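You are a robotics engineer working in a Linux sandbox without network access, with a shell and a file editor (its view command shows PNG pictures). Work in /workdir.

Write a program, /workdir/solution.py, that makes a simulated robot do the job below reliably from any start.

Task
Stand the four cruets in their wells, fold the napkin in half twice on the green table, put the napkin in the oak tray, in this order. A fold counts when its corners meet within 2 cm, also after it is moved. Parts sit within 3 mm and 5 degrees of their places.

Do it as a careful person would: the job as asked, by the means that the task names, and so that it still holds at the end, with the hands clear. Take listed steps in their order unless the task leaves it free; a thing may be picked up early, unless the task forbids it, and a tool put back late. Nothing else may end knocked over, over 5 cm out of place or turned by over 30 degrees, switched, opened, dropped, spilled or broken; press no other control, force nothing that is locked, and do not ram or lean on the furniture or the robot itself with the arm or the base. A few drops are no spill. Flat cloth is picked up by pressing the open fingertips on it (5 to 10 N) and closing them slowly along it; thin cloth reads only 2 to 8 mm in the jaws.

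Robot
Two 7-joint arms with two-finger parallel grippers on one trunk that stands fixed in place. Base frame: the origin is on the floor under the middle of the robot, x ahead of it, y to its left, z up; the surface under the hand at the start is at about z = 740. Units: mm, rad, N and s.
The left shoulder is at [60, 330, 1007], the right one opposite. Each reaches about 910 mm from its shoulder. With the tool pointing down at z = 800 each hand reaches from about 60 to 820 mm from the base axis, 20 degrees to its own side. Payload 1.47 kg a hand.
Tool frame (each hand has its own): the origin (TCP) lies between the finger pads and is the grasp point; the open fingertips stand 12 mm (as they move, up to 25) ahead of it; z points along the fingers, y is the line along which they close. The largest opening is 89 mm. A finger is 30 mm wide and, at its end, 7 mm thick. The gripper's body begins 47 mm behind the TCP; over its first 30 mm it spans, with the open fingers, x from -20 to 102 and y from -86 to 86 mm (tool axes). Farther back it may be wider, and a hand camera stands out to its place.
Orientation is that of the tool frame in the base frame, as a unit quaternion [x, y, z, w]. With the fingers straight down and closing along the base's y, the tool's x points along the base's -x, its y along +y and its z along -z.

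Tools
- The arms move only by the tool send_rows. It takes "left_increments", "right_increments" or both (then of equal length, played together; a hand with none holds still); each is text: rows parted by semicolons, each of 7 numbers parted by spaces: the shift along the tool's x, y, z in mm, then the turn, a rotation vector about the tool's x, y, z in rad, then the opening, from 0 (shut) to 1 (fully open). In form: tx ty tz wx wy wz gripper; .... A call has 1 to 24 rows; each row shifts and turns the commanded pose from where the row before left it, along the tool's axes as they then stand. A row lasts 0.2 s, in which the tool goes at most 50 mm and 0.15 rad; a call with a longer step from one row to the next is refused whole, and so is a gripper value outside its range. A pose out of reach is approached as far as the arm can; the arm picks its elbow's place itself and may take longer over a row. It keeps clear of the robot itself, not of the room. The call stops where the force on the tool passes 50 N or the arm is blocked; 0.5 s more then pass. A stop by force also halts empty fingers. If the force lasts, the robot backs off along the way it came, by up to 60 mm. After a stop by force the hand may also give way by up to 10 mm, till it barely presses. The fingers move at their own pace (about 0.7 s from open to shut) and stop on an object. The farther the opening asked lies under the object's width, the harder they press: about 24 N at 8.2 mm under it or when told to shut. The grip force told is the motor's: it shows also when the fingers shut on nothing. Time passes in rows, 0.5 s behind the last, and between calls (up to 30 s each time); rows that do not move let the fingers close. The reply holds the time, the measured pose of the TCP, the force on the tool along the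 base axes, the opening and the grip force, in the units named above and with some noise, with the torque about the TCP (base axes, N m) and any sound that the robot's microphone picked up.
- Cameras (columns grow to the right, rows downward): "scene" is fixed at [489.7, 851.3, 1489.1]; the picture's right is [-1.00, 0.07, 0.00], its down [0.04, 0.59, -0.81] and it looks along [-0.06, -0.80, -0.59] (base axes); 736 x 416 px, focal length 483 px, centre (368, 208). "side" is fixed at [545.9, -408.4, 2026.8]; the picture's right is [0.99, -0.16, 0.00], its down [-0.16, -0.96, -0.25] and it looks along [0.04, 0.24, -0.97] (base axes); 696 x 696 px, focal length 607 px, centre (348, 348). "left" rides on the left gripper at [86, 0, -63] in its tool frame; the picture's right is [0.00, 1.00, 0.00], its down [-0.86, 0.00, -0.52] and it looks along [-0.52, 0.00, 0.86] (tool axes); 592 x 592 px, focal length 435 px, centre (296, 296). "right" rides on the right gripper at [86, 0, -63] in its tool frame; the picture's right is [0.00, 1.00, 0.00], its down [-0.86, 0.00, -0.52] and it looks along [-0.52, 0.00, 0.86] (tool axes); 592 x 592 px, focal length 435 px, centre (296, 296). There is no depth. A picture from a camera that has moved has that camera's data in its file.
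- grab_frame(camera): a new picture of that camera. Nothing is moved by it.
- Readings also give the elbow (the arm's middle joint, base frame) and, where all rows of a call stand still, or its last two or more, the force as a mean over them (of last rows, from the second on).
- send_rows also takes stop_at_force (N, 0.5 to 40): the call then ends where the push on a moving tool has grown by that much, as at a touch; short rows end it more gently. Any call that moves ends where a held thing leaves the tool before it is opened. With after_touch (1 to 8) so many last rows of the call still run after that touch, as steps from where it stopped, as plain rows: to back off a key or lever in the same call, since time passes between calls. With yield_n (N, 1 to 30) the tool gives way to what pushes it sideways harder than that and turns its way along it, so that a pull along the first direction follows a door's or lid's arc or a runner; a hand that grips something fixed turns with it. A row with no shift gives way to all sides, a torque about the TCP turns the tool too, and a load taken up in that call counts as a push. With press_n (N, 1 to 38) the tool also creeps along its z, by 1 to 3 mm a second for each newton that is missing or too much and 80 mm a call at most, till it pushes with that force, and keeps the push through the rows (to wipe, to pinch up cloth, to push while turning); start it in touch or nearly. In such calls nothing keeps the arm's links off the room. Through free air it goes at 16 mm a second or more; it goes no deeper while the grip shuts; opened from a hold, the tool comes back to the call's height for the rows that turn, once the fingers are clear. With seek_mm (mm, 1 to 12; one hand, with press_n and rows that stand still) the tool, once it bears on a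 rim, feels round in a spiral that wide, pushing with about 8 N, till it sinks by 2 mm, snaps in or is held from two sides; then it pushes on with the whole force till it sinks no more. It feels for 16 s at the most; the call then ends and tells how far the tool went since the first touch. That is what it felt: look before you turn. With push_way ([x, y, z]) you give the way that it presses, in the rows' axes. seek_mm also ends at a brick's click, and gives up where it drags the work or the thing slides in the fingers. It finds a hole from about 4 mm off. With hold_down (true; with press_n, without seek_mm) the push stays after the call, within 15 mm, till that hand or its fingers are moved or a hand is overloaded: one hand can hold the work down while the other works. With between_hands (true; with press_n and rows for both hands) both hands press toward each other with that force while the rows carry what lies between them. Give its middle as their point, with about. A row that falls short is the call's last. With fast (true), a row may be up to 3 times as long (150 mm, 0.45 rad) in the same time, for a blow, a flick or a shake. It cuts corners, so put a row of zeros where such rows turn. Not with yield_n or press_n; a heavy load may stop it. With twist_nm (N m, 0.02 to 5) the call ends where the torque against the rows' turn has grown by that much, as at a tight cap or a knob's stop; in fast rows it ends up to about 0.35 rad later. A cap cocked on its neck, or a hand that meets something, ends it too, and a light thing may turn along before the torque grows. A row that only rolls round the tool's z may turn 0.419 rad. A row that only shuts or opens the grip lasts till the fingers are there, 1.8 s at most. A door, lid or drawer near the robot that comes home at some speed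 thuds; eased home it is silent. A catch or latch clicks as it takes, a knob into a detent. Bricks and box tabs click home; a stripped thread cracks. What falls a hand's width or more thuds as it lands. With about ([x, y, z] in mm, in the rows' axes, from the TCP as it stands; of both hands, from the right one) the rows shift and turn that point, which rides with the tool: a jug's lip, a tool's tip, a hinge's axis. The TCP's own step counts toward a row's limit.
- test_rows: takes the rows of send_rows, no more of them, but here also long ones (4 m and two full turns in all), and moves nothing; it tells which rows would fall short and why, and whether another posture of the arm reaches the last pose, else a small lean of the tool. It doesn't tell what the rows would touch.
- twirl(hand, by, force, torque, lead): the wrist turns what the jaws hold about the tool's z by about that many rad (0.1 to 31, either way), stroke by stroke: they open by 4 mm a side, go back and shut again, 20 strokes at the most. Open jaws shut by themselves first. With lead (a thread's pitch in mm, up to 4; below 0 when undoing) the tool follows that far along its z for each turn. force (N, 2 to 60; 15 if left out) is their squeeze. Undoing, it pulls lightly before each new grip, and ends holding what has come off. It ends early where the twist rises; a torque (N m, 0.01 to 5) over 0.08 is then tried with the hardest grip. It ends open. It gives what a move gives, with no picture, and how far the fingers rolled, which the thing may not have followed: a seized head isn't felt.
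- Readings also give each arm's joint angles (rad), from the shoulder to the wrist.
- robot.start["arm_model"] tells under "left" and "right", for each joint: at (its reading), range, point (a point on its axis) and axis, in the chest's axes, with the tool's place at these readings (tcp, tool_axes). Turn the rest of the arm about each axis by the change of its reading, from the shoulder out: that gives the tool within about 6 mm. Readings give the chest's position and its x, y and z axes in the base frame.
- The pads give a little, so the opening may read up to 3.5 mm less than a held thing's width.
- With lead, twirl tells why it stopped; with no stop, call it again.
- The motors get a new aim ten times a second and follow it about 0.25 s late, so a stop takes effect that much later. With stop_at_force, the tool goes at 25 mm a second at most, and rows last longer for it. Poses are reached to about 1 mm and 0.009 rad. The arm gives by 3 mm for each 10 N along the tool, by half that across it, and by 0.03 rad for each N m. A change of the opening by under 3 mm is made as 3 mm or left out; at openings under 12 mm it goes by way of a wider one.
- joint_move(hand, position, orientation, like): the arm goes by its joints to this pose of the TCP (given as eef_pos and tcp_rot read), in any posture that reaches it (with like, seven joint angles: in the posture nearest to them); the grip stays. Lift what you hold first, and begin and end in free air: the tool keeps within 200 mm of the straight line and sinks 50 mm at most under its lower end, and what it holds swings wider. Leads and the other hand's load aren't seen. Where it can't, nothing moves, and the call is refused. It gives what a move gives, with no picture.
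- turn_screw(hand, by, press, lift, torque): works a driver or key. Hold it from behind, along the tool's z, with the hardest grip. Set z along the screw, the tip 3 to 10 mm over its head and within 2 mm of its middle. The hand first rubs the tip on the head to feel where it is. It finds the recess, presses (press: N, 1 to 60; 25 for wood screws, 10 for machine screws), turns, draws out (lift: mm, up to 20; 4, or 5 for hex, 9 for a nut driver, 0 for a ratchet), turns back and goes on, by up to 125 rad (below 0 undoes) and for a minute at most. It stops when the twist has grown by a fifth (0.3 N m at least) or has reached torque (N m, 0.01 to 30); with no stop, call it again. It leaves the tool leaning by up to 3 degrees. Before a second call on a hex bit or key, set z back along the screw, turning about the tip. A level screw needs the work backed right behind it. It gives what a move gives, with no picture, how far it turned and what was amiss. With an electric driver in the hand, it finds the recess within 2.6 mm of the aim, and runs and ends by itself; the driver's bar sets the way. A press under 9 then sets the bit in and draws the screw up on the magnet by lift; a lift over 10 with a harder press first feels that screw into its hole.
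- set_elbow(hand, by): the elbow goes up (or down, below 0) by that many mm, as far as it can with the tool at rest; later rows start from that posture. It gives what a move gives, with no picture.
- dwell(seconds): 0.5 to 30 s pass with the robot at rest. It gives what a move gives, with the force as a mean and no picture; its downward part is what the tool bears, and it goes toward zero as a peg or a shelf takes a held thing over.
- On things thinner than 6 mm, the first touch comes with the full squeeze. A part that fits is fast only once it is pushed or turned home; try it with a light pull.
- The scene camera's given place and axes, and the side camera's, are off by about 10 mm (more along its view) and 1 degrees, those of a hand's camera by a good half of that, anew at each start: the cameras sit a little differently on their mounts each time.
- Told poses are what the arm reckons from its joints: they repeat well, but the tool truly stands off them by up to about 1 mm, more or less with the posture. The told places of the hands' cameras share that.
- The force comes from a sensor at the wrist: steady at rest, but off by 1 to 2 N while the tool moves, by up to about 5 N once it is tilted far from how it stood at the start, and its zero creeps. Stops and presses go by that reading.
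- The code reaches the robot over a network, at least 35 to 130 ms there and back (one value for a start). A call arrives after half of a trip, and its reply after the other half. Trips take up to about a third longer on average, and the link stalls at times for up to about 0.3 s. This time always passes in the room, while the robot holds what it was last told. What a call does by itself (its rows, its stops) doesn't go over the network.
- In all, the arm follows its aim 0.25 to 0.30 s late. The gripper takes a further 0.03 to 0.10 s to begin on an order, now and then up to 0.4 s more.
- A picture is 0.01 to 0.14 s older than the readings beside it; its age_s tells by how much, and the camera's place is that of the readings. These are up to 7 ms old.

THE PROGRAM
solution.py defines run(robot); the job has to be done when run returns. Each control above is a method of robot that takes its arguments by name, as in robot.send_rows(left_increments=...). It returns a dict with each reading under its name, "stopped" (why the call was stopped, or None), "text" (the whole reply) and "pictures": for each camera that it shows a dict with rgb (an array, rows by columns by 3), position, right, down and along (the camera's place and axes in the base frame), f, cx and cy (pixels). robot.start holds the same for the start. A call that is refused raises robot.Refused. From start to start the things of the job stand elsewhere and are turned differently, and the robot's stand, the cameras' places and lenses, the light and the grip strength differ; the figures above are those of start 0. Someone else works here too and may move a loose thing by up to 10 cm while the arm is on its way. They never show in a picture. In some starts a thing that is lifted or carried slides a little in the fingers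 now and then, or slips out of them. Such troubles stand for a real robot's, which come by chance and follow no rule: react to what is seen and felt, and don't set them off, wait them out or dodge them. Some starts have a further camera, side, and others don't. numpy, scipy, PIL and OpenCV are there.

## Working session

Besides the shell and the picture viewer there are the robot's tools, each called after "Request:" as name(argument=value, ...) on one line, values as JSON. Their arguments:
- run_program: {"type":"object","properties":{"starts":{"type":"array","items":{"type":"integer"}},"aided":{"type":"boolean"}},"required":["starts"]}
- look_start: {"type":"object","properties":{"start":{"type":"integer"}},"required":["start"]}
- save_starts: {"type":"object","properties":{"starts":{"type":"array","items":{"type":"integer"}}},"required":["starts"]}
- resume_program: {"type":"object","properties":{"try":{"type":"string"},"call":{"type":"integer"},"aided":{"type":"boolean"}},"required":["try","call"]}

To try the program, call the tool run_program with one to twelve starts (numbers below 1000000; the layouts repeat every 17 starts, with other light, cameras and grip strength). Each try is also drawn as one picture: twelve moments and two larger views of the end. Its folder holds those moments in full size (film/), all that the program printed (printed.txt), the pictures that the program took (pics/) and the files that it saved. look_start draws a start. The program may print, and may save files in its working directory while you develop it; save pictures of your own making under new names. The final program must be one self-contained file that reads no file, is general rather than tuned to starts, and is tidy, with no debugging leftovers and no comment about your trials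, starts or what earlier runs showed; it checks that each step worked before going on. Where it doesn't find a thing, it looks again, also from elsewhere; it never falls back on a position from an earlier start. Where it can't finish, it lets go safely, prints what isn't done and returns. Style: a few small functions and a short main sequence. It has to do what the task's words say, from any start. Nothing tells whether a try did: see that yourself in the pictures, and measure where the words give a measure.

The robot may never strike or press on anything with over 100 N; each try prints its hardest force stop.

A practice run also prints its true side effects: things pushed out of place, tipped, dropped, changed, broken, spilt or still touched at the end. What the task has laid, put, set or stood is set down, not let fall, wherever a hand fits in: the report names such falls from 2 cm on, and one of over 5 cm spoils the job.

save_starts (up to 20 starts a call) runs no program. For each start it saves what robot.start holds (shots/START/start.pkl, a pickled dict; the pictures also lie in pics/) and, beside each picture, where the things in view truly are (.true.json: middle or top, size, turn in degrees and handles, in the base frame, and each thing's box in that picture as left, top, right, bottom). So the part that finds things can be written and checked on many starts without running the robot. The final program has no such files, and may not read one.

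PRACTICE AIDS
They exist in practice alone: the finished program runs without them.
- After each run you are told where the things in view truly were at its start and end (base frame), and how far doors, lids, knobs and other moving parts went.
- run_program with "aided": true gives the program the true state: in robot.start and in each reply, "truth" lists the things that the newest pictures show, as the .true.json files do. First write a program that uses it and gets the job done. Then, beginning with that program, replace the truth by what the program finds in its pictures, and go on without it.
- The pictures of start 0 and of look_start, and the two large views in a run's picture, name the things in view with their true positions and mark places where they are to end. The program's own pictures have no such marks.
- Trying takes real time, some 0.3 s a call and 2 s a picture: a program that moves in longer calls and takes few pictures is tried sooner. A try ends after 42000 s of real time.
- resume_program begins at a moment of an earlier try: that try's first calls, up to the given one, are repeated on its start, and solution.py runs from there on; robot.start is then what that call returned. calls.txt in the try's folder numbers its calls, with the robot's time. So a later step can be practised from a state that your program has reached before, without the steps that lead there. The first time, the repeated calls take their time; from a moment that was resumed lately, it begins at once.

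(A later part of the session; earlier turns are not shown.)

```bash
cd /workdir; cat > /tmp/summ.py <<'E'
import json,pickle,sys,glob
for s in map(int,sys.argv[1:]):
    d=pickle.load(open(f'shots/{s}/start.pkl','rb'))
    th={}
    for f in glob.glob(f'shots/{s}/pics/*.true.json'):
        for t in json.load(open(f))['things']:
            th[t['name']+('T' if 'top' in t else '')]=t
    print('==',s,list(d['pictures']),d['left_eef_pos'],d['right_eef_pos'],d['chest position'], 'scene',d['pictures']['scene']['position'],d['pictures']['scene']['rgb'].shape,d['pictures']['left']['rgb'].shape,d['pictures']['left']['f'])
    for n,t in th.items():
        print('   ',n,{k:v for k,v in t.items() if k not in('name','box','own_corners','tilt','lies_open')})
E
python3 /tmp/summ.py $(seq 0 16)
```

```text
== 0 ['scene', 'right', 'left', 'side'] [424.5, 184.6, 1060.1] [425.6, -182.2, 1077.1] [-0.1, -0.1, 1006.9] scene [ 489.7  851.3 1489.1] (416, 736, 3) (592, 592, 3) 435.3
    salt shaker {'centre': [670.0, 241.0, 771.0], 'size': [28.0, 28.0, 62.0], 'yaw': 95.0, 'foot_top_z': [740.0, 802.0]}
    pepper shaker {'centre': [401.0, 217.0, 773.0], 'size': [34.0, 34.0, 66.0], 'yaw': 11.0, 'foot_top_z': [740.0, 806.0]}
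    vinegar cruet {'centre': [487.0, 240.0, 785.0], 'size': [41.0, 41.0, 91.0], 'yaw': -128.0, 'foot_top_z': [740.0, 831.0]}
    oil cruet {'centre': [587.0, 194.0, 785.0], 'size': [48.0, 48.0, 91.0], 'yaw': 138.0, 'foot_top_z': [740.0, 831.0]}
    napkin {'centre': [531.0, -85.0, 741.0], 'corners': [[339.0, 54.0, 741.0], [387.0, -273.0, 741.0], [723.0, -226.0, 741.0], [671.0, 106.0, 741.0]], 'top_z': 752.0}
    green tableT {'top': [695.0, -133.0, 740.0], 'size': [963.0, 780.0], 'yaw': 90.0}
    oak trayT {'top': [474.0, -430.0, 748.0], 'size': [222.0, 230.0], 'yaw': 90.0}
    oak tray {'centre': [510.0, -430.0, 752.0], 'size': [240.0, 320.0, 24.0], 'yaw': -90.0, 'foot_top_z': [740.0, 764.0]}
== 1 ['scene', 'right', 'left', 'side'] [486.9, 620.5, 1013.5] [390.9, -248.6, 1088.3] [0.1, -0.1, 1007.2] scene [ -25.2  -16.2 1480.7] (416, 736, 3) (592, 592, 3) 435.3
    salt shaker {'centre': [371.0, 152.0, 771.0], 'size': [28.0, 28.0, 62.0], 'yaw': -142.0, 'foot_top_z': [740.0, 802.0]}
    pepper shaker {'centre': [664.0, 115.0, 773.0], 'size': [34.0, 34.0, 66.0], 'yaw': 132.0, 'foot_top_z': [740.0, 806.0]}
    vinegar cruet {'centre': [674.0, 187.0, 785.0], 'size': [41.0, 41.0, 91.0], 'yaw': 78.0, 'foot_top_z': [740.0, 831.0]}
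    oil cruet {'centre': [439.0, 161.0, 785.0], 'size': [48.0, 48.0, 91.0], 'yaw': 8.0, 'foot_top_z': [740.0, 831.0]}
    napkin {'centre': [467.0, -134.0, 741.0], 'corners': [[284.0, 17.0, 741.0], [312.0, -313.0, 741.0], [650.0, -287.0, 741.0], [619.0, 48.0, 741.0]], 'top_z': 752.0}
    green tableT {'top': [645.0, -183.0, 740.0], 'size': [963.0, 780.0], 'yaw': 90.0}
    oak trayT {'top': [424.0, -480.0, 748.0], 'size': [222.0, 230.0], 'yaw': 90.0}
    oak tray {'centre': [460.0, -480.0, 752.0], 'size': [240.0, 320.0, 24.0], 'yaw': -90.0, 'foot_top_z': [740.0, 764.0]}
== 2 ['scene', 'right', 'left', 'side'] [370.5, 277.6, 1073.3] [461.9, -26.9, 988.4] [-0.0, -0.0, 1007.0] scene [ -30.6 1211.5 2291.1] (416, 736, 3) (592, 592, 3) 435.3
    salt shaker {'centre': [296.0, 328.0, 771.0], 'size': [28.0, 28.0, 62.0], 'yaw': -48.0, 'foot_top_z': [740.0, 802.0]}
    pepper shaker {'centre': [296.0, 390.0, 773.0], 'size': [34.0, 34.0, 66.0], 'yaw': -177.0, 'foot_top_z': [740.0, 806.0]}
    vinegar cruet {'centre': [480.0, 376.0, 785.0], 'size': [41.0, 41.0, 91.0], 'yaw': 64.0, 'foot_top_z': [740.0, 831.0]}
    oil cruet {'centre': [706.0, 302.0, 785.0], 'size': [48.0, 48.0, 91.0], 'yaw': 84.0, 'foot_top_z': [740.0, 831.0]}
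    napkin {'centre': [445.0, 82.0, 741.0], 'corners': [[254.0, 222.0, 741.0], [300.0, -106.0, 741.0], [636.0, -60.0, 741.0], [586.0, 272.0, 741.0]], 'top_z': 752.0}
    green tableT {'top': [595.0, 17.0, 740.0], 'size': [963.0, 780.0], 'yaw': 90.0}
    oak trayT {'top': [374.0, -280.0, 748.0], 'size': [222.0, 230.0], 'yaw': 90.0}
    oak tray {'centre': [410.0, -280.0, 752.0], 'size': [240.0, 320.0, 24.0], 'yaw': -90.0, 'foot_top_z': [740.0, 764.0]}
    tray leaflet {'centre': [816.0, -183.0, 873.0], 'size': [420.0, 193.0, 265.0], 'yaw': -99.0, 'foot_top_z': [740.0, 1005.0]}
== 3 ['scene', 'right', 'left', 'side'] [343.3, 613.0, 1025.8] [433.5, -162.6, 998.4] [0.0, 0.1, 1007.0] scene [ 958.7  720.8 1855.8] (416, 736, 3) (592, 592, 3) 435.3
    salt shaker {'centre': [350.0, 285.0, 771.0], 'size': [28.0, 28.0, 62.0], 'yaw': 160.0, 'foot_top_z': [740.0, 802.0]}
    pepper shaker {'centre': [638.0, 226.0, 773.0], 'size': [34.0, 34.0, 66.0], 'yaw': -82.0, 'foot_top_z': [740.0, 806.0]}
    vinegar cruet {'centre': [701.0, 211.0, 785.0], 'size': [41.0, 41.0, 91.0], 'yaw': -20.0, 'foot_top_z': [740.0, 831.0]}
    oil cruet {'centre': [471.0, 261.0, 785.0], 'size': [48.0, 48.0, 91.0], 'yaw': -67.0, 'foot_top_z': [740.0, 831.0]}
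    napkin {'centre': [494.0, -27.0, 741.0], 'corners': [[298.0, 106.0, 741.0], [356.0, -219.0, 741.0], [690.0, -162.0, 741.0], [627.0, 168.0, 741.0]], 'top_z': 752.0}
    green tableT {'top': [695.0, -83.0, 740.0], 'size': [963.0, 780.0], 'yaw': 90.0}
    oak trayT {'top': [474.0, -380.0, 748.0], 'size': [222.0, 230.0], 'yaw': 90.0}
    oak tray {'centre': [510.0, -380.0, 752.0], 'size': [240.0, 320.0, 24.0], 'yaw': -90.0, 'foot_top_z': [740.0, 764.0]}
== 4 ['scene', 'right', 'left', 'side'] [346.4, 181.6, 1116.2] [444.6, -129.1, 1049.5] [-0.0, -0.0, 1006.9] scene [ 908.8  893.  1554.9] (416, 736, 3) (592, 592, 3) 435.3
    salt shaker {'centre': [575.0, 254.0, 771.0], 'size': [28.0, 28.0, 62.0], 'yaw': 114.0, 'foot_top_z': [740.0, 802.0]}
    pepper shaker {'centre': [456.0, 369.0, 773.0], 'size': [34.0, 34.0, 66.0], 'yaw': 58.0, 'foot_top_z': [740.0, 806.0]}
    vinegar cruet {'centre': [428.0, 229.0, 785.0], 'size': [41.0, 41.0, 91.0], 'yaw': -125.0, 'foot_top_z': [740.0, 831.0]}
    oil cruet {'centre': [605.0, 356.0, 785.0], 'size': [48.0, 48.0, 91.0], 'yaw': -62.0, 'foot_top_z': [740.0, 831.0]}
    napkin {'centre': [563.0, 6.0, 741.0], 'corners': [[362.0, 130.0, 741.0], [434.0, -193.0, 741.0], [766.0, -120.0, 741.0], [689.0, 204.0, 741.0]], 'top_z': 752.0}
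    green tableT {'top': [745.0, -33.0, 740.0], 'size': [963.0, 780.0], 'yaw': 90.0}
    oak trayT {'top': [524.0, -330.0, 748.0], 'size': [222.0, 230.0], 'yaw': 90.0}
    oak tray {'centre': [560.0, -330.0, 752.0], 'size': [240.0, 320.0, 24.0], 'yaw': -90.0, 'foot_top_z': [740.0, 764.0]}
== 5 ['scene', 'right', 'left', 'side'] [365.0, 142.6, 1086.6] [429.8, -171.0, 1016.0] [-0.2, -0.0, 1006.9] scene [ 188.4  754.8 1635.5] (416, 736, 3) (592, 592, 3) 435.3
    salt shaker {'centre': [573.0, 268.0, 771.0], 'size': [28.0, 28.0, 62.0], 'yaw': 22.0, 'foot_top_z': [740.0, 802.0]}
    pepper shaker {'centre': [443.0, 366.0, 773.0], 'size': [34.0, 34.0, 66.0], 'yaw': 58.0, 'foot_top_z': [740.0, 806.0]}
    vinegar cruet {'centre': [382.0, 187.0, 785.0], 'size': [41.0, 41.0, 91.0], 'yaw': 175.0, 'foot_top_z': [740.0, 831.0]}
    oil cruet {'centre': [310.0, 232.0, 785.0], 'size': [48.0, 48.0, 91.0], 'yaw': -35.0, 'foot_top_z': [740.0, 831.0]}
    napkin {'centre': [445.0, -18.0, 741.0], 'corners': [[254.0, 122.0, 741.0], [300.0, -205.0, 741.0], [636.0, -160.0, 741.0], [586.0, 173.0, 741.0]], 'top_z': 752.0}
    green tableT {'top': [595.0, -83.0, 740.0], 'size': [963.0, 780.0], 'yaw': 90.0}
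    oak trayT {'top': [374.0, -380.0, 748.0], 'size': [222.0, 230.0], 'yaw': 90.0}
    oak tray {'centre': [410.0, -380.0, 752.0], 'size': [240.0, 320.0, 24.0], 'yaw': -90.0, 'foot_top_z': [740.0, 764.0]}
    tray leaflet {'centre': [770.0, -246.0, 873.0], 'size': [420.0, 193.0, 265.0], 'yaw': -98.0, 'foot_top_z': [740.0, 1005.0]}
== 6 ['scene', 'right', 'left', 'side'] [442.6, 298.4, 988.1] [443.5, -134.7, 1039.5] [0.1, -0.1, 1007.1] scene [ 696.6 1197.5 1743. ] (416, 736, 3) (592, 592, 3) 435.3
    salt shaker {'centre': [663.0, 227.0, 771.0], 'size': [28.0, 28.0, 62.0], 'yaw': 57.0, 'foot_top_z': [740.0, 802.0]}
    pepper shaker {'centre': [487.0, 255.0, 773.0], 'size': [34.0, 34.0, 66.0], 'yaw': 172.0, 'foot_top_z': [740.0, 806.0]}
    vinegar cruet {'centre': [361.0, 366.0, 785.0], 'size': [41.0, 41.0, 91.0], 'yaw': -7.0, 'foot_top_z': [740.0, 831.0]}
    oil cruet {'centre': [251.0, 401.0, 785.0], 'size': [48.0, 48.0, 91.0], 'yaw': -129.0, 'foot_top_z': [740.0, 831.0]}
    napkin {'centre': [408.0, 55.0, 741.0], 'corners': [[224.0, 204.0, 741.0], [254.0, -125.0, 741.0], [592.0, -96.0, 741.0], [558.0, 238.0, 741.0]], 'top_z': 752.0}
    green tableT {'top': [595.0, -33.0, 740.0], 'size': [963.0, 780.0], 'yaw': 90.0}
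    oak trayT {'top': [374.0, -330.0, 748.0], 'size': [222.0, 230.0], 'yaw': 90.0}
    oak tray {'centre': [410.0, -330.0, 752.0], 'size': [240.0, 320.0, 24.0], 'yaw': -90.0, 'foot_top_z': [740.0, 764.0]}
    tray leaflet {'centre': [780.0, -297.0, 873.0], 'size': [420.0, 193.0, 265.0], 'yaw': -95.0, 'foot_top_z': [740.0, 1005.0]}
== 7 ['scene', 'right', 'left', 'side'] [428.2, 175.2, 1012.8] [365.9, -140.1, 1092.1] [0.1, -0.0, 1007.0] scene [ 725.8  757.3 1654.9] (416, 736, 3) (592, 592, 3) 435.3
    salt shaker {'centre': [503.0, 254.0, 771.0], 'size': [28.0, 28.0, 62.0], 'yaw': 40.0, 'foot_top_z': [740.0, 802.0]}
    pepper shaker {'centre': [486.0, 147.0, 773.0], 'size': [34.0, 34.0, 66.0], 'yaw': 158.0, 'foot_top_z': [740.0, 806.0]}
    vinegar cruet {'centre': [672.0, 227.0, 785.0], 'size': [41.0, 41.0, 91.0], 'yaw': -104.0, 'foot_top_z': [740.0, 831.0]}
    oil cruet {'centre': [411.0, 114.0, 785.0], 'size': [48.0, 48.0, 91.0], 'yaw': 61.0, 'foot_top_z': [740.0, 831.0]}
    napkin {'centre': [595.0, -68.0, 741.0], 'corners': [[404.0, 72.0, 741.0], [450.0, -255.0, 741.0], [786.0, -210.0, 741.0], [736.0, 123.0, 741.0]], 'top_z': 752.0}
    green tableT {'top': [745.0, -133.0, 740.0], 'size': [963.0, 780.0], 'yaw': 90.0}
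    oak trayT {'top': [524.0, -430.0, 748.0], 'size': [222.0, 230.0], 'yaw': 90.0}
== 8 ['scene', 'right', 'left', 'side'] [458.5, 272.8, 1011.7] [448.2, -116.2, 1006.5] [-0.1, 0.0, 1006.8] scene [ 699.9  884.6 1570.2] (416, 736, 3) (592, 592, 3) 435.3
    salt shaker {'centre': [315.0, 330.0, 771.0], 'size': [28.0, 28.0, 62.0], 'yaw': -113.0, 'foot_top_z': [740.0, 802.0]}
    pepper shaker {'centre': [484.0, 406.0, 773.0], 'size': [34.0, 34.0, 66.0], 'yaw': 5.0, 'foot_top_z': [740.0, 806.0]}
    vinegar cruet {'centre': [437.0, 273.0, 785.0], 'size': [41.0, 41.0, 91.0], 'yaw': 61.0, 'foot_top_z': [740.0, 831.0]}
    oil cruet {'centre': [549.0, 379.0, 785.0], 'size': [48.0, 48.0, 91.0], 'yaw': -164.0, 'foot_top_z': [740.0, 831.0]}
    napkin {'centre': [428.0, 4.0, 741.0], 'corners': [[243.0, 152.0, 741.0], [275.0, -177.0, 741.0], [613.0, -146.0, 741.0], [577.0, 188.0, 741.0]], 'top_z': 752.0}
    green tableT {'top': [595.0, -33.0, 740.0], 'size': [963.0, 780.0], 'yaw': 90.0}
    oak trayT {'top': [374.0, -330.0, 748.0], 'size': [222.0, 230.0], 'yaw': 90.0}
    oak tray {'centre': [410.0, -330.0, 752.0], 'size': [240.0, 320.0, 24.0], 'yaw': -90.0, 'foot_top_z': [740.0, 764.0]}
    tray leaflet {'centre': [802.0, -276.0, 873.0], 'size': [420.0, 193.0, 265.0], 'yaw': -79.0, 'foot_top_z': [740.0, 1005.0]}
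== 9 ['scene', 'right', 'left', 'side'] [451.8, 311.0, 987.8] [441.3, -140.3, 997.1] [-0.1, -0.1, 1007.1] scene [ 788.5  901.1 2059.8] (416, 736, 3) (592, 592, 3) 435.3
    salt shaker {'centre': [593.0, 268.0, 771.0], 'size': [28.0, 28.0, 62.0], 'yaw': 112.0, 'foot_top_z': [740.0, 802.0]}
    pepper shaker {'centre': [343.0, 316.0, 773.0], 'size': [34.0, 34.0, 66.0], 'yaw': -168.0, 'foot_top_z': [740.0, 806.0]}
    vinegar cruet {'centre': [490.0, 387.0, 785.0], 'size': [41.0, 41.0, 91.0], 'yaw': 1.0, 'foot_top_z': [740.0, 831.0]}
    oil cruet {'centre': [766.0, 340.0, 785.0], 'size': [48.0, 48.0, 91.0], 'yaw': -51.0, 'foot_top_z': [740.0, 831.0]}
    napkin {'centre': [447.0, 63.0, 741.0], 'corners': [[253.0, 198.0, 741.0], [307.0, -129.0, 741.0], [642.0, -74.0, 741.0], [583.0, 257.0, 741.0]], 'top_z': 750.0}
    green tableT {'top': [645.0, -33.0, 740.0], 'size': [963.0, 780.0], 'yaw': 90.0}
    oak trayT {'top': [424.0, -330.0, 748.0], 'size': [222.0, 230.0], 'yaw': 90.0}
    oak tray {'centre': [460.0, -330.0, 752.0], 'size': [240.0, 320.0, 24.0], 'yaw': -90.0, 'foot_top_z': [740.0, 764.0]}
    tray leaflet {'centre': [850.0, -193.0, 873.0], 'size': [420.0, 193.0, 265.0], 'yaw': -98.0, 'foot_top_z': [740.0, 1005.0]}
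== 10 ['scene', 'right', 'left', 'side'] [375.3, 111.0, 1068.7] [405.9, -222.4, 1079.3] [0.1, 0.0, 1006.9] scene [ 181.1 1031.9 1729.8] (416, 736, 3) (592, 592, 3) 435.3
    salt shaker {'centre': [468.0, 98.0, 772.0], 'size': [28.0, 28.0, 62.0], 'yaw': -145.0, 'foot_top_z': [740.0, 804.0]}
    pepper shaker {'centre': [372.0, 79.0, 774.0], 'size': [34.0, 34.0, 66.0], 'yaw': -16.0, 'foot_top_z': [740.0, 807.0]}
    vinegar cruet {'centre': [440.0, 207.0, 785.0], 'size': [41.0, 41.0, 91.0], 'yaw': 92.0, 'foot_top_z': [740.0, 831.0]}
    oil cruet {'centre': [516.0, 232.0, 785.0], 'size': [48.0, 48.0, 91.0], 'yaw': -21.0, 'foot_top_z': [740.0, 831.0]}
    napkin {'centre': [410.0, -77.0, 742.0], 'corners': [[213.0, 50.0, 741.0], [278.0, -273.0, 741.0], [610.0, -204.0, 741.0], [540.0, 114.0, 741.0]], 'top_z': 757.0}
    green tableT {'top': [595.0, -183.0, 740.0], 'size': [963.0, 780.0], 'yaw': 90.0}
    oak trayT {'top': [374.0, -480.0, 748.0], 'size': [222.0, 230.0], 'yaw': 90.0}
    oak tray {'centre': [410.0, -480.0, 752.0], 'size': [240.0, 320.0, 24.0], 'yaw': -90.0, 'foot_top_z': [740.0, 764.0]}
== 11 ['scene', 'right', 'left', 'side'] [471.7, 251.0, 984.7] [443.0, -133.7, 1004.9] [0.1, -0.1, 1007.1] scene [ 724.4  916.1 1546. ] (416, 736, 3) (592, 592, 3) 435.3
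    salt shaker {'centre': [424.0, 228.0, 771.0], 'size': [28.0, 28.0, 62.0], 'yaw': 151.0, 'foot_top_z': [740.0, 802.0]}
    pepper shaker {'centre': [724.0, 218.0, 773.0], 'size': [34.0, 34.0, 66.0], 'yaw': 13.0, 'foot_top_z': [740.0, 806.0]}
    vinegar cruet {'centre': [520.0, 232.0, 785.0], 'size': [41.0, 41.0, 91.0], 'yaw': 95.0, 'foot_top_z': [740.0, 831.0]}
    oil cruet {'centre': [714.0, 292.0, 785.0], 'size': [48.0, 48.0, 91.0], 'yaw': -131.0, 'foot_top_z': [740.0, 831.0]}
    napkin {'centre': [518.0, 11.0, 741.0], 'corners': [[329.0, 154.0, 741.0], [370.0, -175.0, 741.0], [707.0, -134.0, 741.0], [661.0, 199.0, 741.0]], 'top_z': 752.0}
    green tableT {'top': [695.0, -33.0, 740.0], 'size': [963.0, 780.0], 'yaw': 90.0}
    oak trayT {'top': [474.0, -330.0, 748.0], 'size': [222.0, 230.0], 'yaw': 90.0}
    oak tray {'centre': [510.0, -330.0, 752.0], 'size': [240.0, 320.0, 24.0], 'yaw': -90.0, 'foot_top_z': [740.0, 764.0]}
== 12 ['scene', 'right', 'left', 'side'] [412.5, 210.6, 1027.3] [421.9, -190.2, 1074.1] [-0.1, 0.1, 1006.8] scene [  39.5 1068.2 1656.4] (416, 736, 3) (592, 592, 3) 435.3
    salt shaker {'centre': [403.0, 198.0, 771.0], 'size': [28.0, 28.0, 62.0], 'yaw': -10.0, 'foot_top_z': [740.0, 802.0]}
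    pepper shaker {'centre': [772.0, 210.0, 773.0], 'size': [34.0, 34.0, 66.0], 'yaw': -160.0, 'foot_top_z': [740.0, 806.0]}
    vinegar cruet {'centre': [435.0, 279.0, 785.0], 'size': [41.0, 41.0, 91.0], 'yaw': -93.0, 'foot_top_z': [740.0, 831.0]}
    oil cruet {'centre': [553.0, 280.0, 785.0], 'size': [48.0, 48.0, 91.0], 'yaw': 90.0, 'foot_top_z': [740.0, 831.0]}
    napkin {'centre': [595.0, -18.0, 741.0], 'corners': [[404.0, 122.0, 741.0], [450.0, -205.0, 741.0], [786.0, -160.0, 741.0], [736.0, 173.0, 741.0]], 'top_z': 752.0}
    green tableT {'top': [745.0, -83.0, 740.0], 'size': [963.0, 780.0], 'yaw': 90.0}
    oak trayT {'top': [524.0, -380.0, 748.0], 'size': [222.0, 230.0], 'yaw': 90.0}
    oak tray {'centre': [560.0, -380.0, 752.0], 'size': [240.0, 320.0, 24.0], 'yaw': -90.0, 'foot_top_z': [740.0, 764.0]}
== 13 ['scene', 'right', 'left', 'side'] [419.8, 194.7, 1017.1] [439.5, -145.5, 1001.8] [-0.1, -0.0, 1007.0] scene [ 617.   783.7 1656.5] (416, 736, 3) (592, 592, 3) 435.3
    salt shaker {'centre': [390.0, 163.0, 771.0], 'size': [28.0, 28.0, 62.0], 'yaw': -85.0, 'foot_top_z': [740.0, 802.0]}
    pepper shaker {'centre': [387.0, 339.0, 773.0], 'size': [34.0, 34.0, 66.0], 'yaw': -53.0, 'foot_top_z': [740.0, 806.0]}
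    vinegar cruet {'centre': [342.0, 250.0, 785.0], 'size': [41.0, 41.0, 91.0], 'yaw': -61.0, 'foot_top_z': [740.0, 831.0]}
    oil cruet {'centre': [699.0, 331.0, 785.0], 'size': [48.0, 48.0, 91.0], 'yaw': 25.0, 'foot_top_z': [740.0, 831.0]}
    napkin {'centre': [417.0, -29.0, 741.0], 'corners': [[229.0, 115.0, 741.0], [268.0, -213.0, 741.0], [605.0, -175.0, 741.0], [562.0, 158.0, 741.0]], 'top_z': 752.0}
    green tableT {'top': [595.0, -83.0, 740.0], 'size': [963.0, 780.0], 'yaw': 90.0}
    oak trayT {'top': [374.0, -380.0, 748.0], 'size': [222.0, 230.0], 'yaw': 90.0}
    oak tray {'centre': [410.0, -380.0, 752.0], 'size': [240.0, 320.0, 24.0], 'yaw': -90.0, 'foot_top_z': [740.0, 764.0]}
    tray leaflet {'centre': [771.0, -316.0, 873.0], 'size': [420.0, 193.0, 265.0], 'yaw': -97.0, 'foot_top_z': [740.0, 1005.0]}
== 14 ['scene', 'right', 'left', 'side'] [484.6, 234.8, 1009.9] [454.1, -89.7, 1026.4] [-0.0, -0.0, 1006.8] scene [1047.7  830.2 1519.4] (416, 736, 3) (592, 592, 3) 435.3
    salt shaker {'centre': [550.0, 281.0, 771.0], 'size': [28.0, 28.0, 62.0], 'yaw': -129.0, 'foot_top_z': [740.0, 802.0]}
    pepper shaker {'centre': [653.0, 342.0, 773.0], 'size': [34.0, 34.0, 66.0], 'yaw': 91.0, 'foot_top_z': [740.0, 806.0]}
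    vinegar cruet {'centre': [408.0, 330.0, 785.0], 'size': [41.0, 41.0, 91.0], 'yaw': 124.0, 'foot_top_z': [740.0, 831.0]}
    oil cruet {'centre': [737.0, 279.0, 785.0], 'size': [48.0, 48.0, 91.0], 'yaw': -90.0, 'foot_top_z': [740.0, 831.0]}
    napkin {'centre': [521.0, 6.0, 741.0], 'corners': [[341.0, 160.0, 741.0], [363.0, -170.0, 741.0], [701.0, -150.0, 741.0], [675.0, 186.0, 741.0]], 'top_z': 752.0}
    green tableT {'top': [695.0, -33.0, 740.0], 'size': [963.0, 780.0], 'yaw': 90.0}
    oak trayT {'top': [474.0, -330.0, 748.0], 'size': [222.0, 230.0], 'yaw': 90.0}
    oak tray {'centre': [510.0, -330.0, 752.0], 'size': [240.0, 320.0, 24.0], 'yaw': -90.0, 'foot_top_z': [740.0, 764.0]}
== 15 ['scene', 'right', 'left', 'side'] [433.1, 163.5, 992.4] [421.2, -191.7, 1078.3] [0.2, -0.0, 1007.1] scene [ -25.2   -8.5 1479.5] (416, 736, 3) (592, 592, 3) 435.3
    salt shaker {'centre': [736.0, 235.0, 771.0], 'size': [28.0, 28.0, 62.0], 'yaw': -85.0, 'foot_top_z': [740.0, 802.0]}
    pepper shaker {'centre': [496.0, 252.0, 773.0], 'size': [34.0, 34.0, 66.0], 'yaw': -148.0, 'foot_top_z': [740.0, 806.0]}
    vinegar cruet {'centre': [276.0, 271.0, 785.0], 'size': [41.0, 41.0, 91.0], 'yaw': 28.0, 'foot_top_z': [740.0, 831.0]}
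    oil cruet {'centre': [433.0, 206.0, 785.0], 'size': [48.0, 48.0, 91.0], 'yaw': -1.0, 'foot_top_z': [740.0, 831.0]}
    napkin {'centre': [419.0, -33.0, 741.0], 'corners': [[223.0, 98.0, 741.0], [283.0, -227.0, 741.0], [617.0, -167.0, 741.0], [552.0, 164.0, 741.0]], 'top_z': 752.0}
    green tableT {'top': [595.0, -83.0, 740.0], 'size': [963.0, 780.0], 'yaw': 90.0}
    oak trayT {'top': [374.0, -380.0, 748.0], 'size': [222.0, 230.0], 'yaw': 90.0}
    oak tray {'centre': [410.0, -380.0, 752.0], 'size': [240.0, 320.0, 24.0], 'yaw': -90.0, 'foot_top_z': [740.0, 764.0]}
== 16 ['scene', 'right', 'left', 'side'] [459.2, 308.2, 989.9] [453.6, -90.5, 1013.7] [0.0, -0.1, 1007.1] scene [ 476.6  798.  1697.8] (416, 736, 3) (592, 592, 3) 435.3
    salt shaker {'centre': [389.0, 217.0, 771.0], 'size': [28.0, 28.0, 62.0], 'yaw': 177.0, 'foot_top_z': [740.0, 802.0]}
    pepper shaker {'centre': [458.0, 300.0, 773.0], 'size': [34.0, 34.0, 66.0], 'yaw': -67.0, 'foot_top_z': [740.0, 806.0]}
    vinegar cruet {'centre': [601.0, 383.0, 785.0], 'size': [41.0, 41.0, 91.0], 'yaw': -100.0, 'foot_top_z': [740.0, 831.0]}
    oil cruet {'centre': [683.0, 265.0, 785.0], 'size': [48.0, 48.0, 91.0], 'yaw': 56.0, 'foot_top_z': [740.0, 831.0]}
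    napkin {'centre': [578.0, 68.0, 742.0], 'corners': [[390.0, 204.0, 740.0], [432.0, -116.0, 741.0], [768.0, -73.0, 741.0], [723.0, 249.0, 741.0]], 'top_z': 758.0}
    green tableT {'top': [745.0, -33.0, 740.0], 'size': [963.0, 780.0], 'yaw': 90.0}
    oak trayT {'top': [524.0, -330.0, 748.0], 'size': [222.0, 230.0], 'yaw': 90.0}
    oak tray {'centre': [560.0, -330.0, 752.0], 'size': [240.0, 320.0, 24.0], 'yaw': -90.0, 'foot_top_z': [740.0, 764.0]}
```

```bash
cd /workdir; mkdir -p v; cat > /tmp/mont.py <<'E'
import sys,cv2,numpy as np
out=sys.argv[1]; cols=int(sys.argv[2]); w=int(sys.argv[3]); fs=sys.argv[4:]
ims=[]
for f in fs:
    im=cv2.imread(f)
    if im is None: continue
    im=cv2.resize(im,(w,int(im.shape[0]*w/im.shape[1])),interpolation=cv2.INTER_AREA if w<im.shape[1] else cv2.INTER_CUBIC)
    cv2.putText(im,f[-28:],(4,14),0,0.45,(0,255,255),1)
    ims.append(im)
h=max(i.shape[0] for i in ims)
ims=[np.pad(i,((0,h-i.shape[0]),(0,0),(0,0))) for i in ims]
while len(ims)%cols: ims.append(np.zeros_like(ims[0]))
cv2.imwrite(out,np.vstack([np.hstack(ims[i:i+cols]) for i in range(0,len(ims),cols)]))
E
mkdir -p tools; cp /tmp/mont.py /tmp/summ.py tools/
python3 tools/mont.py v/scenes.png 3 620 $(for i in $(seq 1 12); do echo shots/$i/pics/000_scene.png; done)
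```

```text
(no output)
```

View /workdir/v/scenes.png

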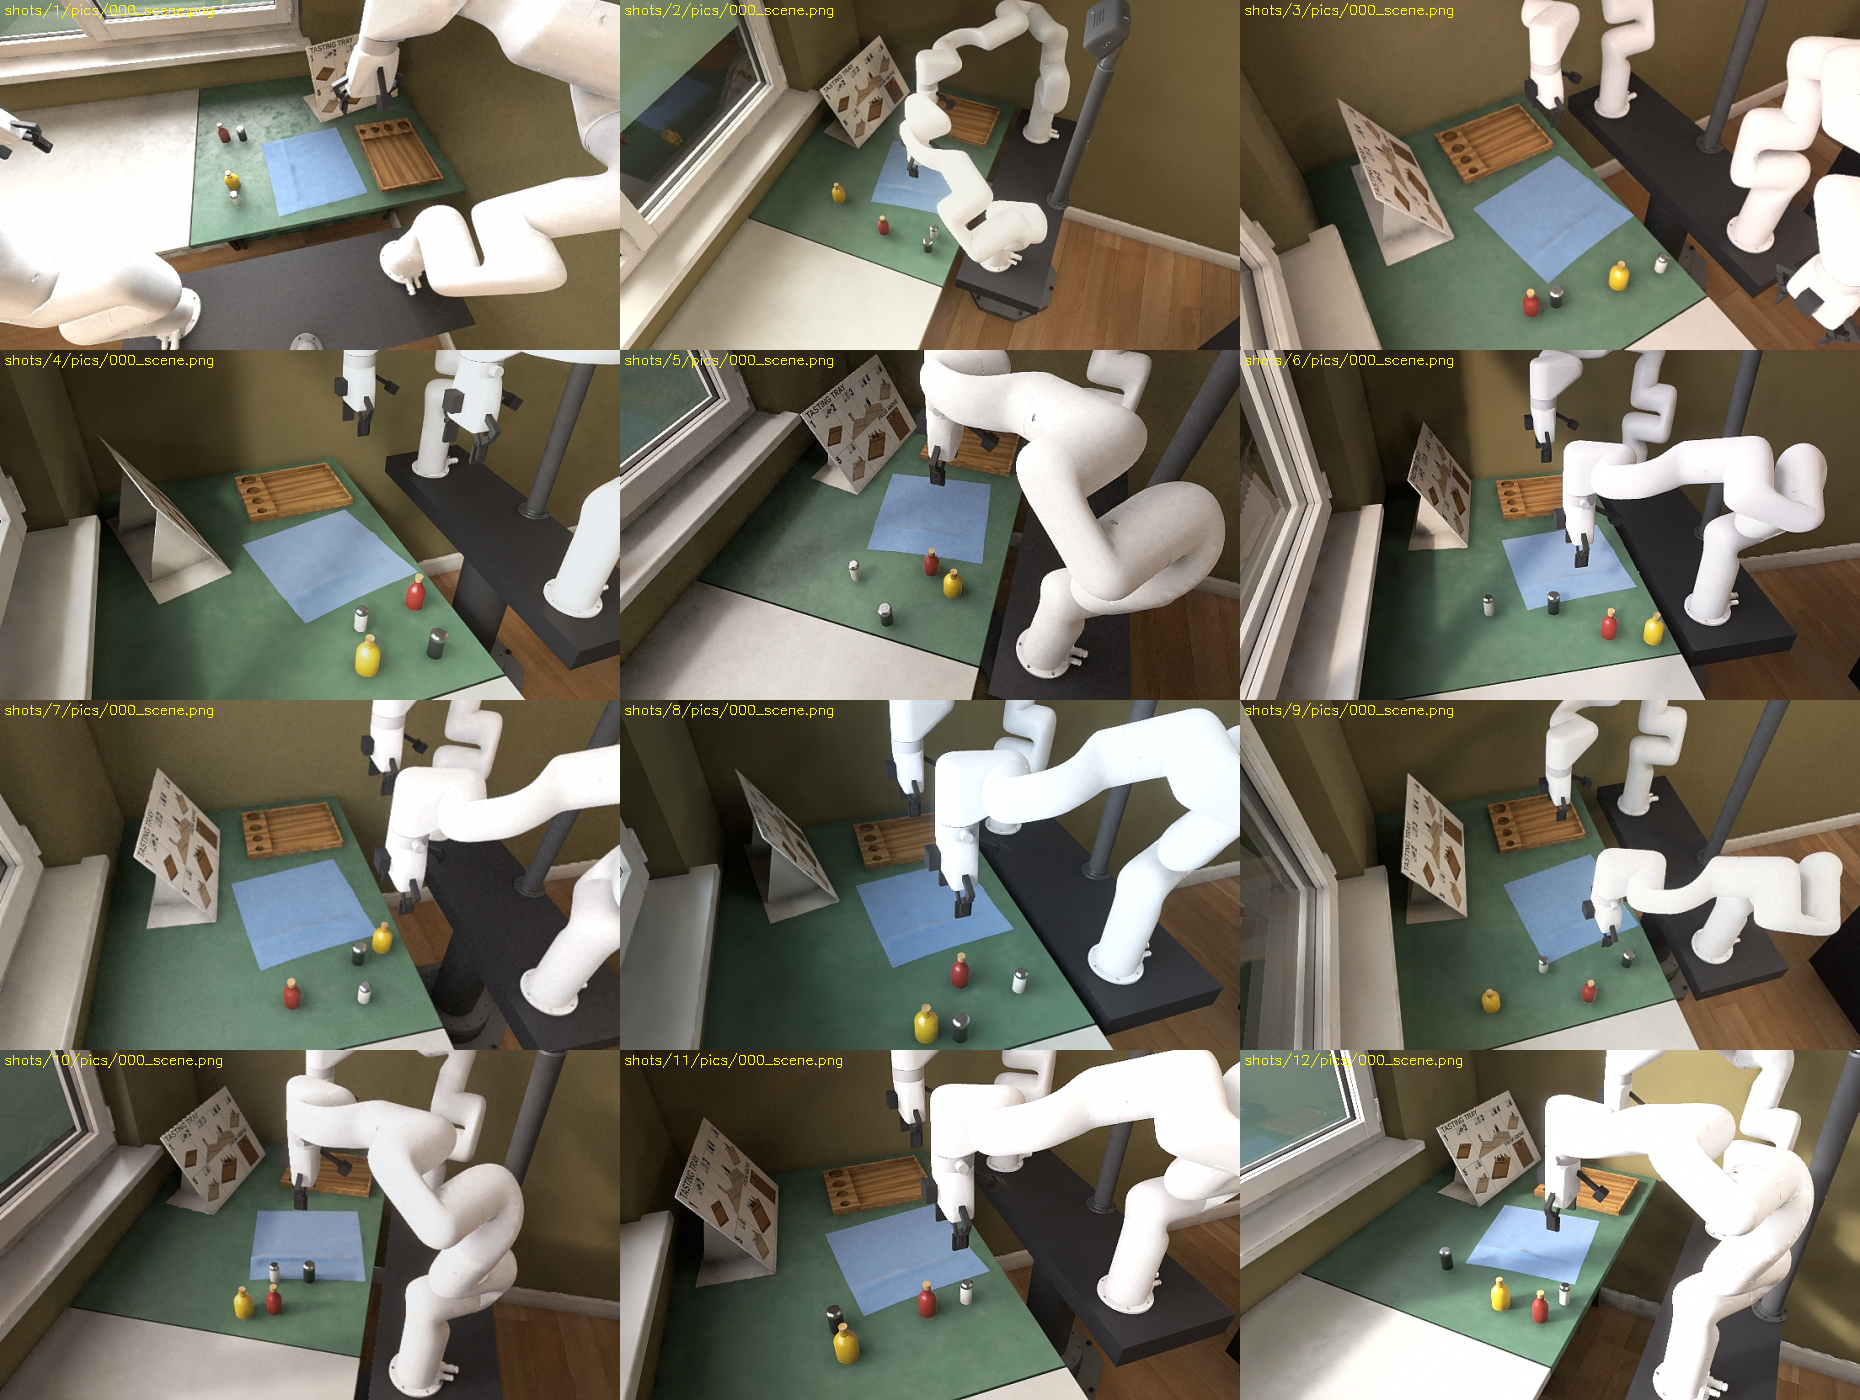

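```bash
cd /workdir; mkdir -p dev; cat > solution.py <<'E'
import numpy as np, time, pickle
from scipy.spatial.transform import Rotation as Rot, Slerp

def down(yaw=0.0, pitch=0.0):
    return Rot.from_euler('z',yaw,degrees=True)*Rot.from_euler('y',pitch,degrees=True)*Rot.from_quat([0,1,0,0])

class S: pass
def pose(h): return np.array(S.r[h+'_eef_pos']), Rot.from_quat(S.r[h+'_tcp_rot'])
def go(robot,h,p,R,g=1.0,**kw):
    p0,R0=pose(h); p=np.array(p,float)
    ang=(R0.inv()*R).magnitude()
    n=int(max(1,np.ceil(np.linalg.norm(p-p0)/40),np.ceil(ang/0.13)))
    rv=(R0.inv()*R).as_rotvec()/n
    rows=[]
    for i in range(n):
        Ri=R0*Rot.from_rotvec(rv*i)
        rows.append(' '.join('%.4f'%v for v in [*Ri.inv().apply((p-p0)/n),*rv,g]))
    for i in range(0,n,24):
        t=time.time()
        S.r=robot.send_rows(**{h+'_increments':';'.join(rows[i:i+24])},**kw)
        print('call',round(time.time()-t,2),'t',S.r['time_s'],list(S.r['pictures']),S.r['stopped'])
    p1,R1=pose(h); print('err',np.round(p1-p,2),np.round((R.inv()*R1).as_rotvec(),4))
def run(robot):
    S.r=robot.start
    print([m for m in dir(robot) if not m.startswith('_')])
    tr=[t for t in robot.start['truth'] if t['name']=='oak tray' and 'centre' in t][0]
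    c=np.array(tr['centre'])
    w=c+[120,0,0]
    shots=[]
    for yaw,pitch,d in [(0,0,200),(0,0,100),(60,0,130),(-60,0,130),(0,25,160),(90,0,130)]:
        R=down(yaw,pitch)
        along=R.apply([-0.52,0,0.86]); cam=w-along*(d+100)
        p=cam-R.apply([86,0,-63])
        go(robot,'right',p,R)
        print(S.r['text'])
        t=time.time(); r=robot.grab_frame(camera='right'); print('grab',time.time()-t,r['time_s'],list(r))
        shots.append(r)
    print(r['text'])
    print(robot.test_rows(right_increments='-500 0 0 0 0 0 1'))
    go(robot,'right',[600,-300,1000],down(0,-25))
    r=robot.grab_frame(camera='right')
    pickle.dump(shots,open('shots.pkl','wb'))
E
```

```text
(no output)
```

Request:
run_program(starts=[0], aided=true)

```text
start 0: the program crashed; ended at 3 s after 2 calls; force stops 0; side effects: none; picture: runs/002_start0/film.png
truly, at the start (base frame, mm): salt shaker middle [670.0, 241.0, 771.0], turned 95.0 degrees; pepper shaker middle [401.0, 217.0, 773.0], turned 11.0 degrees; vinegar cruet middle [487.0, 240.0, 785.0], turned -128.0 degrees; oil cruet middle [587.0, 194.0, 785.0], turned 138.0 degrees; napkin middle [531.0, -85.0, 741.0], its own corners [[723.0, -226.0, 741.0], [671.0, 106.0, 741.0], [339.0, 54.0, 741.0], [387.0, -273.0, 741.0]], 100% lying open; green table top [695.0, -133.0, 740.0], turned 90.0 degrees; oak tray top [474.0, -430.0, 748.0], turned 90.0 degrees; oak tray middle [510.0, -430.0, 752.0], turned -90.0 degrees
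truly, at the end (base frame, mm): salt shaker middle [670.0, 241.0, 771.0], turned 95.0 degrees; pepper shaker middle [401.0, 217.0, 773.0], turned 11.0 degrees; vinegar cruet middle [487.0, 240.0, 785.0], turned -128.0 degrees; oil cruet middle [587.0, 194.0, 785.0], turned 138.0 degrees; napkin middle [531.0, -85.0, 741.0], its own corners [[723.0, -226.0, 741.0], [671.0, 106.0, 741.0], [339.0, 54.0, 741.0], [387.0, -273.0, 741.0]], 100% lying open; green table top [695.0, -133.0, 740.0], turned 90.0 degrees; oak tray top [474.0, -430.0, 748.0], turned 90.0 degrees; oak tray middle [510.0, -430.0, 752.0], turned -90.0 degrees; tray leaflet middle [906.0, -317.0, 873.0], turned -104.0 degrees
['Refused', 'start']
call 7.1 t 3.1 [] None
err [0.  1.5 0.2] [ 0.    -0.002  0.   ]
time_s: 3.1
left_eef_pos: [424.5, 184.6, 1060.1]
left_tcp_rot: [-0.001, 1.0, 0.0, 0.0]
left_force: [0.2, 0.2, 0.1]
left_torque: [-0.03, 0.04, -0.01]
left_finger_gap: 88.9
left_grasp_force: 0.1
left_joint angles: [0.679, -0.305, -0.255, 2.075, -0.079, 1.363, -2.69]
left_elbow: [37.0, 365.0, 1302.0]
right_eef_pos: [560.0, -428.5, 947.2]
right_tcp_rot: [0.0, 1.0, 0.0, 0.001]
right_force: [0.0, -0.4, -0.1]
right_torque: [0.04, 0.0, 0.0]
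right_finger_gap: 88.9
right_grasp_force: 0.0
right_joint angles: [1.749, -0.588, -1.707, 1.883, -0.62, 1.236, -2.897]
right_elbow: [140.9, -486.0, 1246.9]
right joints allow a turn about the tool's z of: [6.283, -0.349]
chest position: [-0.1, -0.1, 1006.9]
chest axes: [[1.0, 0.0, 0.0], [0.0, 1.0, 0.0], [0.0, 0.0, 1.0]]
Traceback (most recent call last):
  File "solution.py", line 36, in run
    t=time.time(); r=robot.grab_frame(camera='right'); print('grab',time.time()-t,r['time_s'],list(r))
                                                                                  ~^^^^^^^^^^
KeyError: 'time_s'
```

```bash
cd /workdir; ls -R runs | head -40; cat runs/002_start0/calls.txt; sed -i "s/time.time()-t,r\['time_s'\],list(r))/time.time()-t,list(r),{k:v for k,v in r.items() if k not in ('pictures','truth')})/" solution.py
```

```text
runs:
002_start0

runs/002_start0:
calls.txt
film
film.png
pics
printed.txt
solution.py

runs/002_start0/film:
00_0s.png
01_0s.png
02_0s.png
03_0s.png
04_0s.png
05_0s.png
06_3s.png
07_3s.png
08_3s.png
09_3s.png
10_3s.png
11_3s.png

runs/002_start0/pics:
000_left.json
000_left.png
000_right.json
000_right.png
000_scene.json
000_scene.png
000_side.json
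000_side.png
002_right.json
002_right.png
1 3.1 s send_rows
2 3.2 s grab_frame
```

Request:
run_program(starts=[0], aided=true)

```text
start 0: the program ran to its end; ended at 15 s after 15 calls; force stops 0; side effects: none; picture: runs/003_start0/film.png
truly, at the start (base frame, mm): salt shaker middle [670.0, 241.0, 771.0], turned 95.0 degrees; pepper shaker middle [401.0, 217.0, 773.0], turned 11.0 degrees; vinegar cruet middle [487.0, 240.0, 785.0], turned -128.0 degrees; oil cruet middle [587.0, 194.0, 785.0], turned 138.0 degrees; napkin middle [531.0, -85.0, 741.0], its own corners [[723.0, -226.0, 741.0], [671.0, 106.0, 741.0], [339.0, 54.0, 741.0], [387.0, -273.0, 741.0]], 100% lying open; green table top [695.0, -133.0, 740.0], turned 90.0 degrees; oak tray top [474.0, -430.0, 748.0], turned 90.0 degrees; oak tray middle [510.0, -430.0, 752.0], turned -90.0 degrees
truly, at the end (base frame, mm): salt shaker middle [670.0, 241.0, 771.0], turned 95.0 degrees; pepper shaker middle [401.0, 217.0, 773.0], turned 11.0 degrees; vinegar cruet middle [487.0, 240.0, 785.0], turned -128.0 degrees; oil cruet middle [587.0, 194.0, 785.0], turned 138.0 degrees; napkin middle [531.0, -85.0, 741.0], its own corners [[723.0, -226.0, 741.0], [671.0, 106.0, 741.0], [339.0, 54.0, 741.0], [387.0, -273.0, 741.0]], 100% lying open; green table top [695.0, -133.0, 740.0], turned 90.0 degrees; oak tray top [474.0, -430.0, 748.0], turned 90.0 degrees; oak tray middle [510.0, -430.0, 752.0], turned -90.0 degrees; tray leaflet middle [906.0, -317.0, 873.0], turned -104.0 degrees
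98, 0.001, -0.18]
right_force: [0.3, -0.2, 0.5]
right_torque: [0.02, 0.04, -0.02]
right_finger_gap: 88.9
right_grasp_force: 0.1
right_joint angles: [2.56, -1.4, -1.314, 0.796, -1.56, 2.231, -3.058]
right_elbow: [327.2, -445.2, 1070.0]
right hand out of reach, approached as far as the arm can: row 3 (row 3: joint 7 at its end (1 is at the shoulder); short by 3.0 mm and 0.105 rad)
right joints allow a turn about the tool's z of: [6.109, 0.0]
chest position: [-0.1, -0.1, 1006.9]
chest axes: [[1.0, -0.0001, 0.0], [0.0001, 1.0, 0.0], [0.0, 0.0, 1.0]]
stops so far: 1
grab 1.0898921489715576 ['stopped', 'text', 'taken', 'truth', 'pictures'] {'stopped': None, 'text': 'taken', 'taken': ''}
taken
{'stopped': None, 'text': 'right hand would fall short: row 1 (row 1: joint 7 at its end (1 is at the shoulder); short by 499.0 mm and 0.0 rad; no clear posture reaches the last pose from here)', 'right hand would fall short': 'row 1 (row 1: joint 7 at its end (1 is at the shoulder); short by 499.0 mm and 0.0 rad; no clear posture reaches the last pose from here)', 'truth': [{'name': 'salt shaker', 'centre': [670.0, 241.0, 771.0], 'size': [28.0, 28.0, 62.0], 'yaw': 95.0, 'tilt': 0, 'foot_top_z': [740.0, 802.0]}, {'name': 'pepper shaker', 'centre': [401.0, 217.0, 773.0], 'size': [34.0, 34.0, 66.0], 'yaw': 11.0, 'tilt': 0, 'foot_top_z': [740.0, 806.0]}, {'name': 'vinegar cruet', 'centre': [487.0, 240.0, 785.0], 'size': [41.0, 41.0, 91.0], 'yaw': -128.0, 'tilt': 0, 'foot_top_z': [740.0, 831.0]}, {'name': 'oil cruet', 'centre': [587.0, 194.0, 785.0], 'size': [48.0, 48.0, 91.0], 'yaw': 138.0, 'tilt': 0, 'foot_top_z': [740.0, 831.0]}, {'name': 'napkin', 'centre': [531.0, -85.0, 741.0], 'corners': [[339.0, 54.0, 741.0], [387.0, -273.0, 741.0], [723.0, -226.0, 741.0], [671.0, 106.0, 741.0]], 'top_z':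 752.0, 'own_corners': [[723.0, -226.0, 741.0], [671.0, 106.0, 741.0], [339.0, 54.0, 741.0], [387.0, -273.0, 741.0]], 'lies_open': 1.0}, {'name': 'green table', 'top': [695.0, -133.0, 740.0], 'size': [963.0, 780.0], 'yaw': 90.0}, {'name': 'oak tray', 'top': [474.0, -430.0, 748.0], 'size': [222.0, 230.0], 'yaw': 90.0}, {'name': 'oak tray', 'centre': [510.0, -430.0, 752.0], 'size': [240.0, 320.0, 24.0], 'yaw': -90.0, 'tilt': 0, 'foot_top_z': [740.0, 764.0]}, {'name': 'tray leaflet', 'centre': [906.0, -317.0, 873.0], 'size': [420.0, 193.0, 265.0], 'yaw': -104.0, 'tilt': 0, 'foot_top_z': [740.0, 1005.0]}], 'pictures': {}}
call 3.62 t 14.7 [] None
err [0.1 0.2 0.3] [-0.002   0.0031  0.0004]
```

```bash
cd /workdir; grep -v -e '^left' -e '^chest' -e torque -e gap -e grasp runs/003_start0/printed.txt | cut -c1-250; ls runs/003_start0 runs/003_start0/pics; python3 tools/mont.py v/a.png 3 592 runs/003_start0/pics/00[1-9]*.png runs/003_start0/pics/01*.png
```

```text
['Refused', 'start']
call 4.52 t 2.3 [] None
err [ 0.   0.2 -0.4] [-0.002  0.002 -0.002]
time_s: 2.3
right_eef_pos: [560.0, -429.8, 946.6]
right_tcp_rot: [-0.001, 1.0, 0.001, -0.001]
right_force: [0.2, 0.6, 0.4]
right_joint angles: [1.751, -0.59, -1.712, 1.88, -0.62, 1.237, -2.902]
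right_elbow: [140.9, -487.0, 1245.9]
right joints allow a turn about the tool's z of: [6.283, -0.349]
grab 1.3371405601501465 ['stopped', 'text', 'taken', 'truth', 'pictures'] {'stopped': None, 'text': 'taken', 'taken': ''}
call 2.38 t 3.8 [] None
err [-0.3 -0.5  0.3] [0. 0. 0.]
time_s: 3.8
right_eef_pos: [611.7, -430.5, 861.3]
right_tcp_rot: [0.0, 1.0, 0.0, 0.0]
right_force: [0.1, -0.2, 0.0]
right_joint angles: [2.042, -0.794, -1.974, 1.759, -0.799, 1.152, -2.822]
right_elbow: [204.0, -506.9, 1198.0]
right joints allow a turn about the tool's z of: [6.283, -0.349]
grab 1.1623146533966064 ['stopped', 'text', 'taken', 'truth', 'pictures'] {'stopped': None, 'text': 'taken', 'taken': ''}
call 2.48 t 5.2 [] stopped in row 4 (right hand): the arm was blocked; the commanded pose is now the measured one
err [ -1.7  25.5 -18.8] [0.0081 0.0023 0.7682]
time_s: 5.2
right_eef_pos: [611.5, -433.6, 868.0]
right_tcp_rot: [-0.139, 0.99, -0.004, 0.001]
right_force: [0.2, -0.3, 0.1]
right_joint angles: [1.997, -0.862, -1.881, 1.745, -0.885, 1.223, -3.063]
right_elbow: [202.0, -522.0, 1185.2]
right joints allow a turn about the tool's z of: [6.283, 0.0]
the right forearm leant on something, up to 23 N
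stops so far: 1
stopped in row 4 (right hand): the arm was blocked; the commanded pose is now the measured one
grab 1.467482566833496 ['stopped', 'text', 'taken', 'truth', 'pictures'] {'stopped': None, 'text': 'taken', 'taken': ''}
call 4.77 t 8.2 [] None
err [ 0.3 -2.6  0.5] [ 0.0052 -0.003   0.009 ]
time_s: 8.2
right_eef_pos: [613.5, -403.5, 887.3]
right_tcp_rot: [0.504, 0.864, -0.003, 0.0]
right_force: [0.3, -0.4, 0.2]
right_joint angles: [2.121, -0.675, -2.033, 1.754, -0.667, 1.147, -1.787]
right_elbow: [205.0, -477.2, 1221.1]
right joints allow a turn about the tool's z of: [5.236, -1.396]
the right forearm leant on something, up to 16 N
stops so far: 1
grab 1.18585205078125 ['stopped', 'text', 'taken', 'truth', 'pictures'] {'stopped': None, 'text': 'taken', 'taken': ''}
call 4.6 t 11.0 [] None
err [-2.98  1.   -1.05] [-0.0149 -0.0274  0.0581]
time_s: 11.0
right_eef_pos: [650.3, -429.0, 917.3]
right_tcp_rot: [0.03, 0.979, 0.001, -0.203]
right_force: [0.1, -0.4, 0.6]
right_joint angles: [2.822, -1.21, -2.161, 0.4, -0.878, 2.103, -3.06]
right_elbow: [343.9, -378.0, 1083.2]
right hand out of reach, approached as far as the arm can: row 9 (row 9: joint 7 at its end (1 is at the shoulder); short by 4.0 mm and 0.07 rad)
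right joints allow a turn about the tool's z of: [6.283, 0.0]
stops so far: 1
grab 1.5728871822357178 ['stopped', 'text', 'taken', 'truth', 'pictures'] {'stopped': None, 'text': 'taken', 'taken': ''}
call 2.61 t 12.4 [] None
err [15.9 29.4 24.1] [-0.2793  0.2762  1.3794]
time_s: 12.4
right_eef_pos: [645.9, -434.2, 910.9]
right_tcp_rot: [-0.086, 0.98, 0.001, -0.18]
right_force: [0.3, -0.2, 0.5]
right_joint angles: [2.56, -1.4, -1.314, 0.796, -1.56, 2.231, -3.058]
right_elbow: [327.2, -445.2, 1070.0]
right hand out of reach, approached as far as the arm can: row 3 (row 3: joint 7 at its end (1 is at the shoulder); short by 3.0 mm and 0.105 rad)
right joints allow a turn about the tool's z of: [6.109, 0.0]
stops so far: 1
grab 1.0898921489715576 ['stopped', 'text', 'taken', 'truth', 'pictures'] {'stopped': None, 'text': 'taken', 'taken': ''}
taken
{'stopped': None, 'text': 'right hand would fall short: row 1 (row 1: joint 7 at its end (1 is at the shoulder); short by 499.0 mm and 0.0 rad; no clear posture reaches the last pose from here)', 'right hand would fall short': 'row 1 (row 1: joint 7 
call 3.62 t 14.7 [] None
err [0.1 0.2 0.3] [-0.002   0.0031  0.0004]
runs/003_start0:
calls.txt
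film
film.png
pics
printed.txt
shots.pkl
solution.py

runs/003_start0/pics:
000_left.json
000_left.png
000_right.json
000_right.png
000_scene.json
000_scene.png
000_side.json
000_side.png
002_right.json
002_right.png
004_right.json
004_right.png
007_right.json
007_right.png
009_right.json
009_right.png
012_right.json
012_right.png
014_right.json
014_right.png
017_right.json
017_right.png
```

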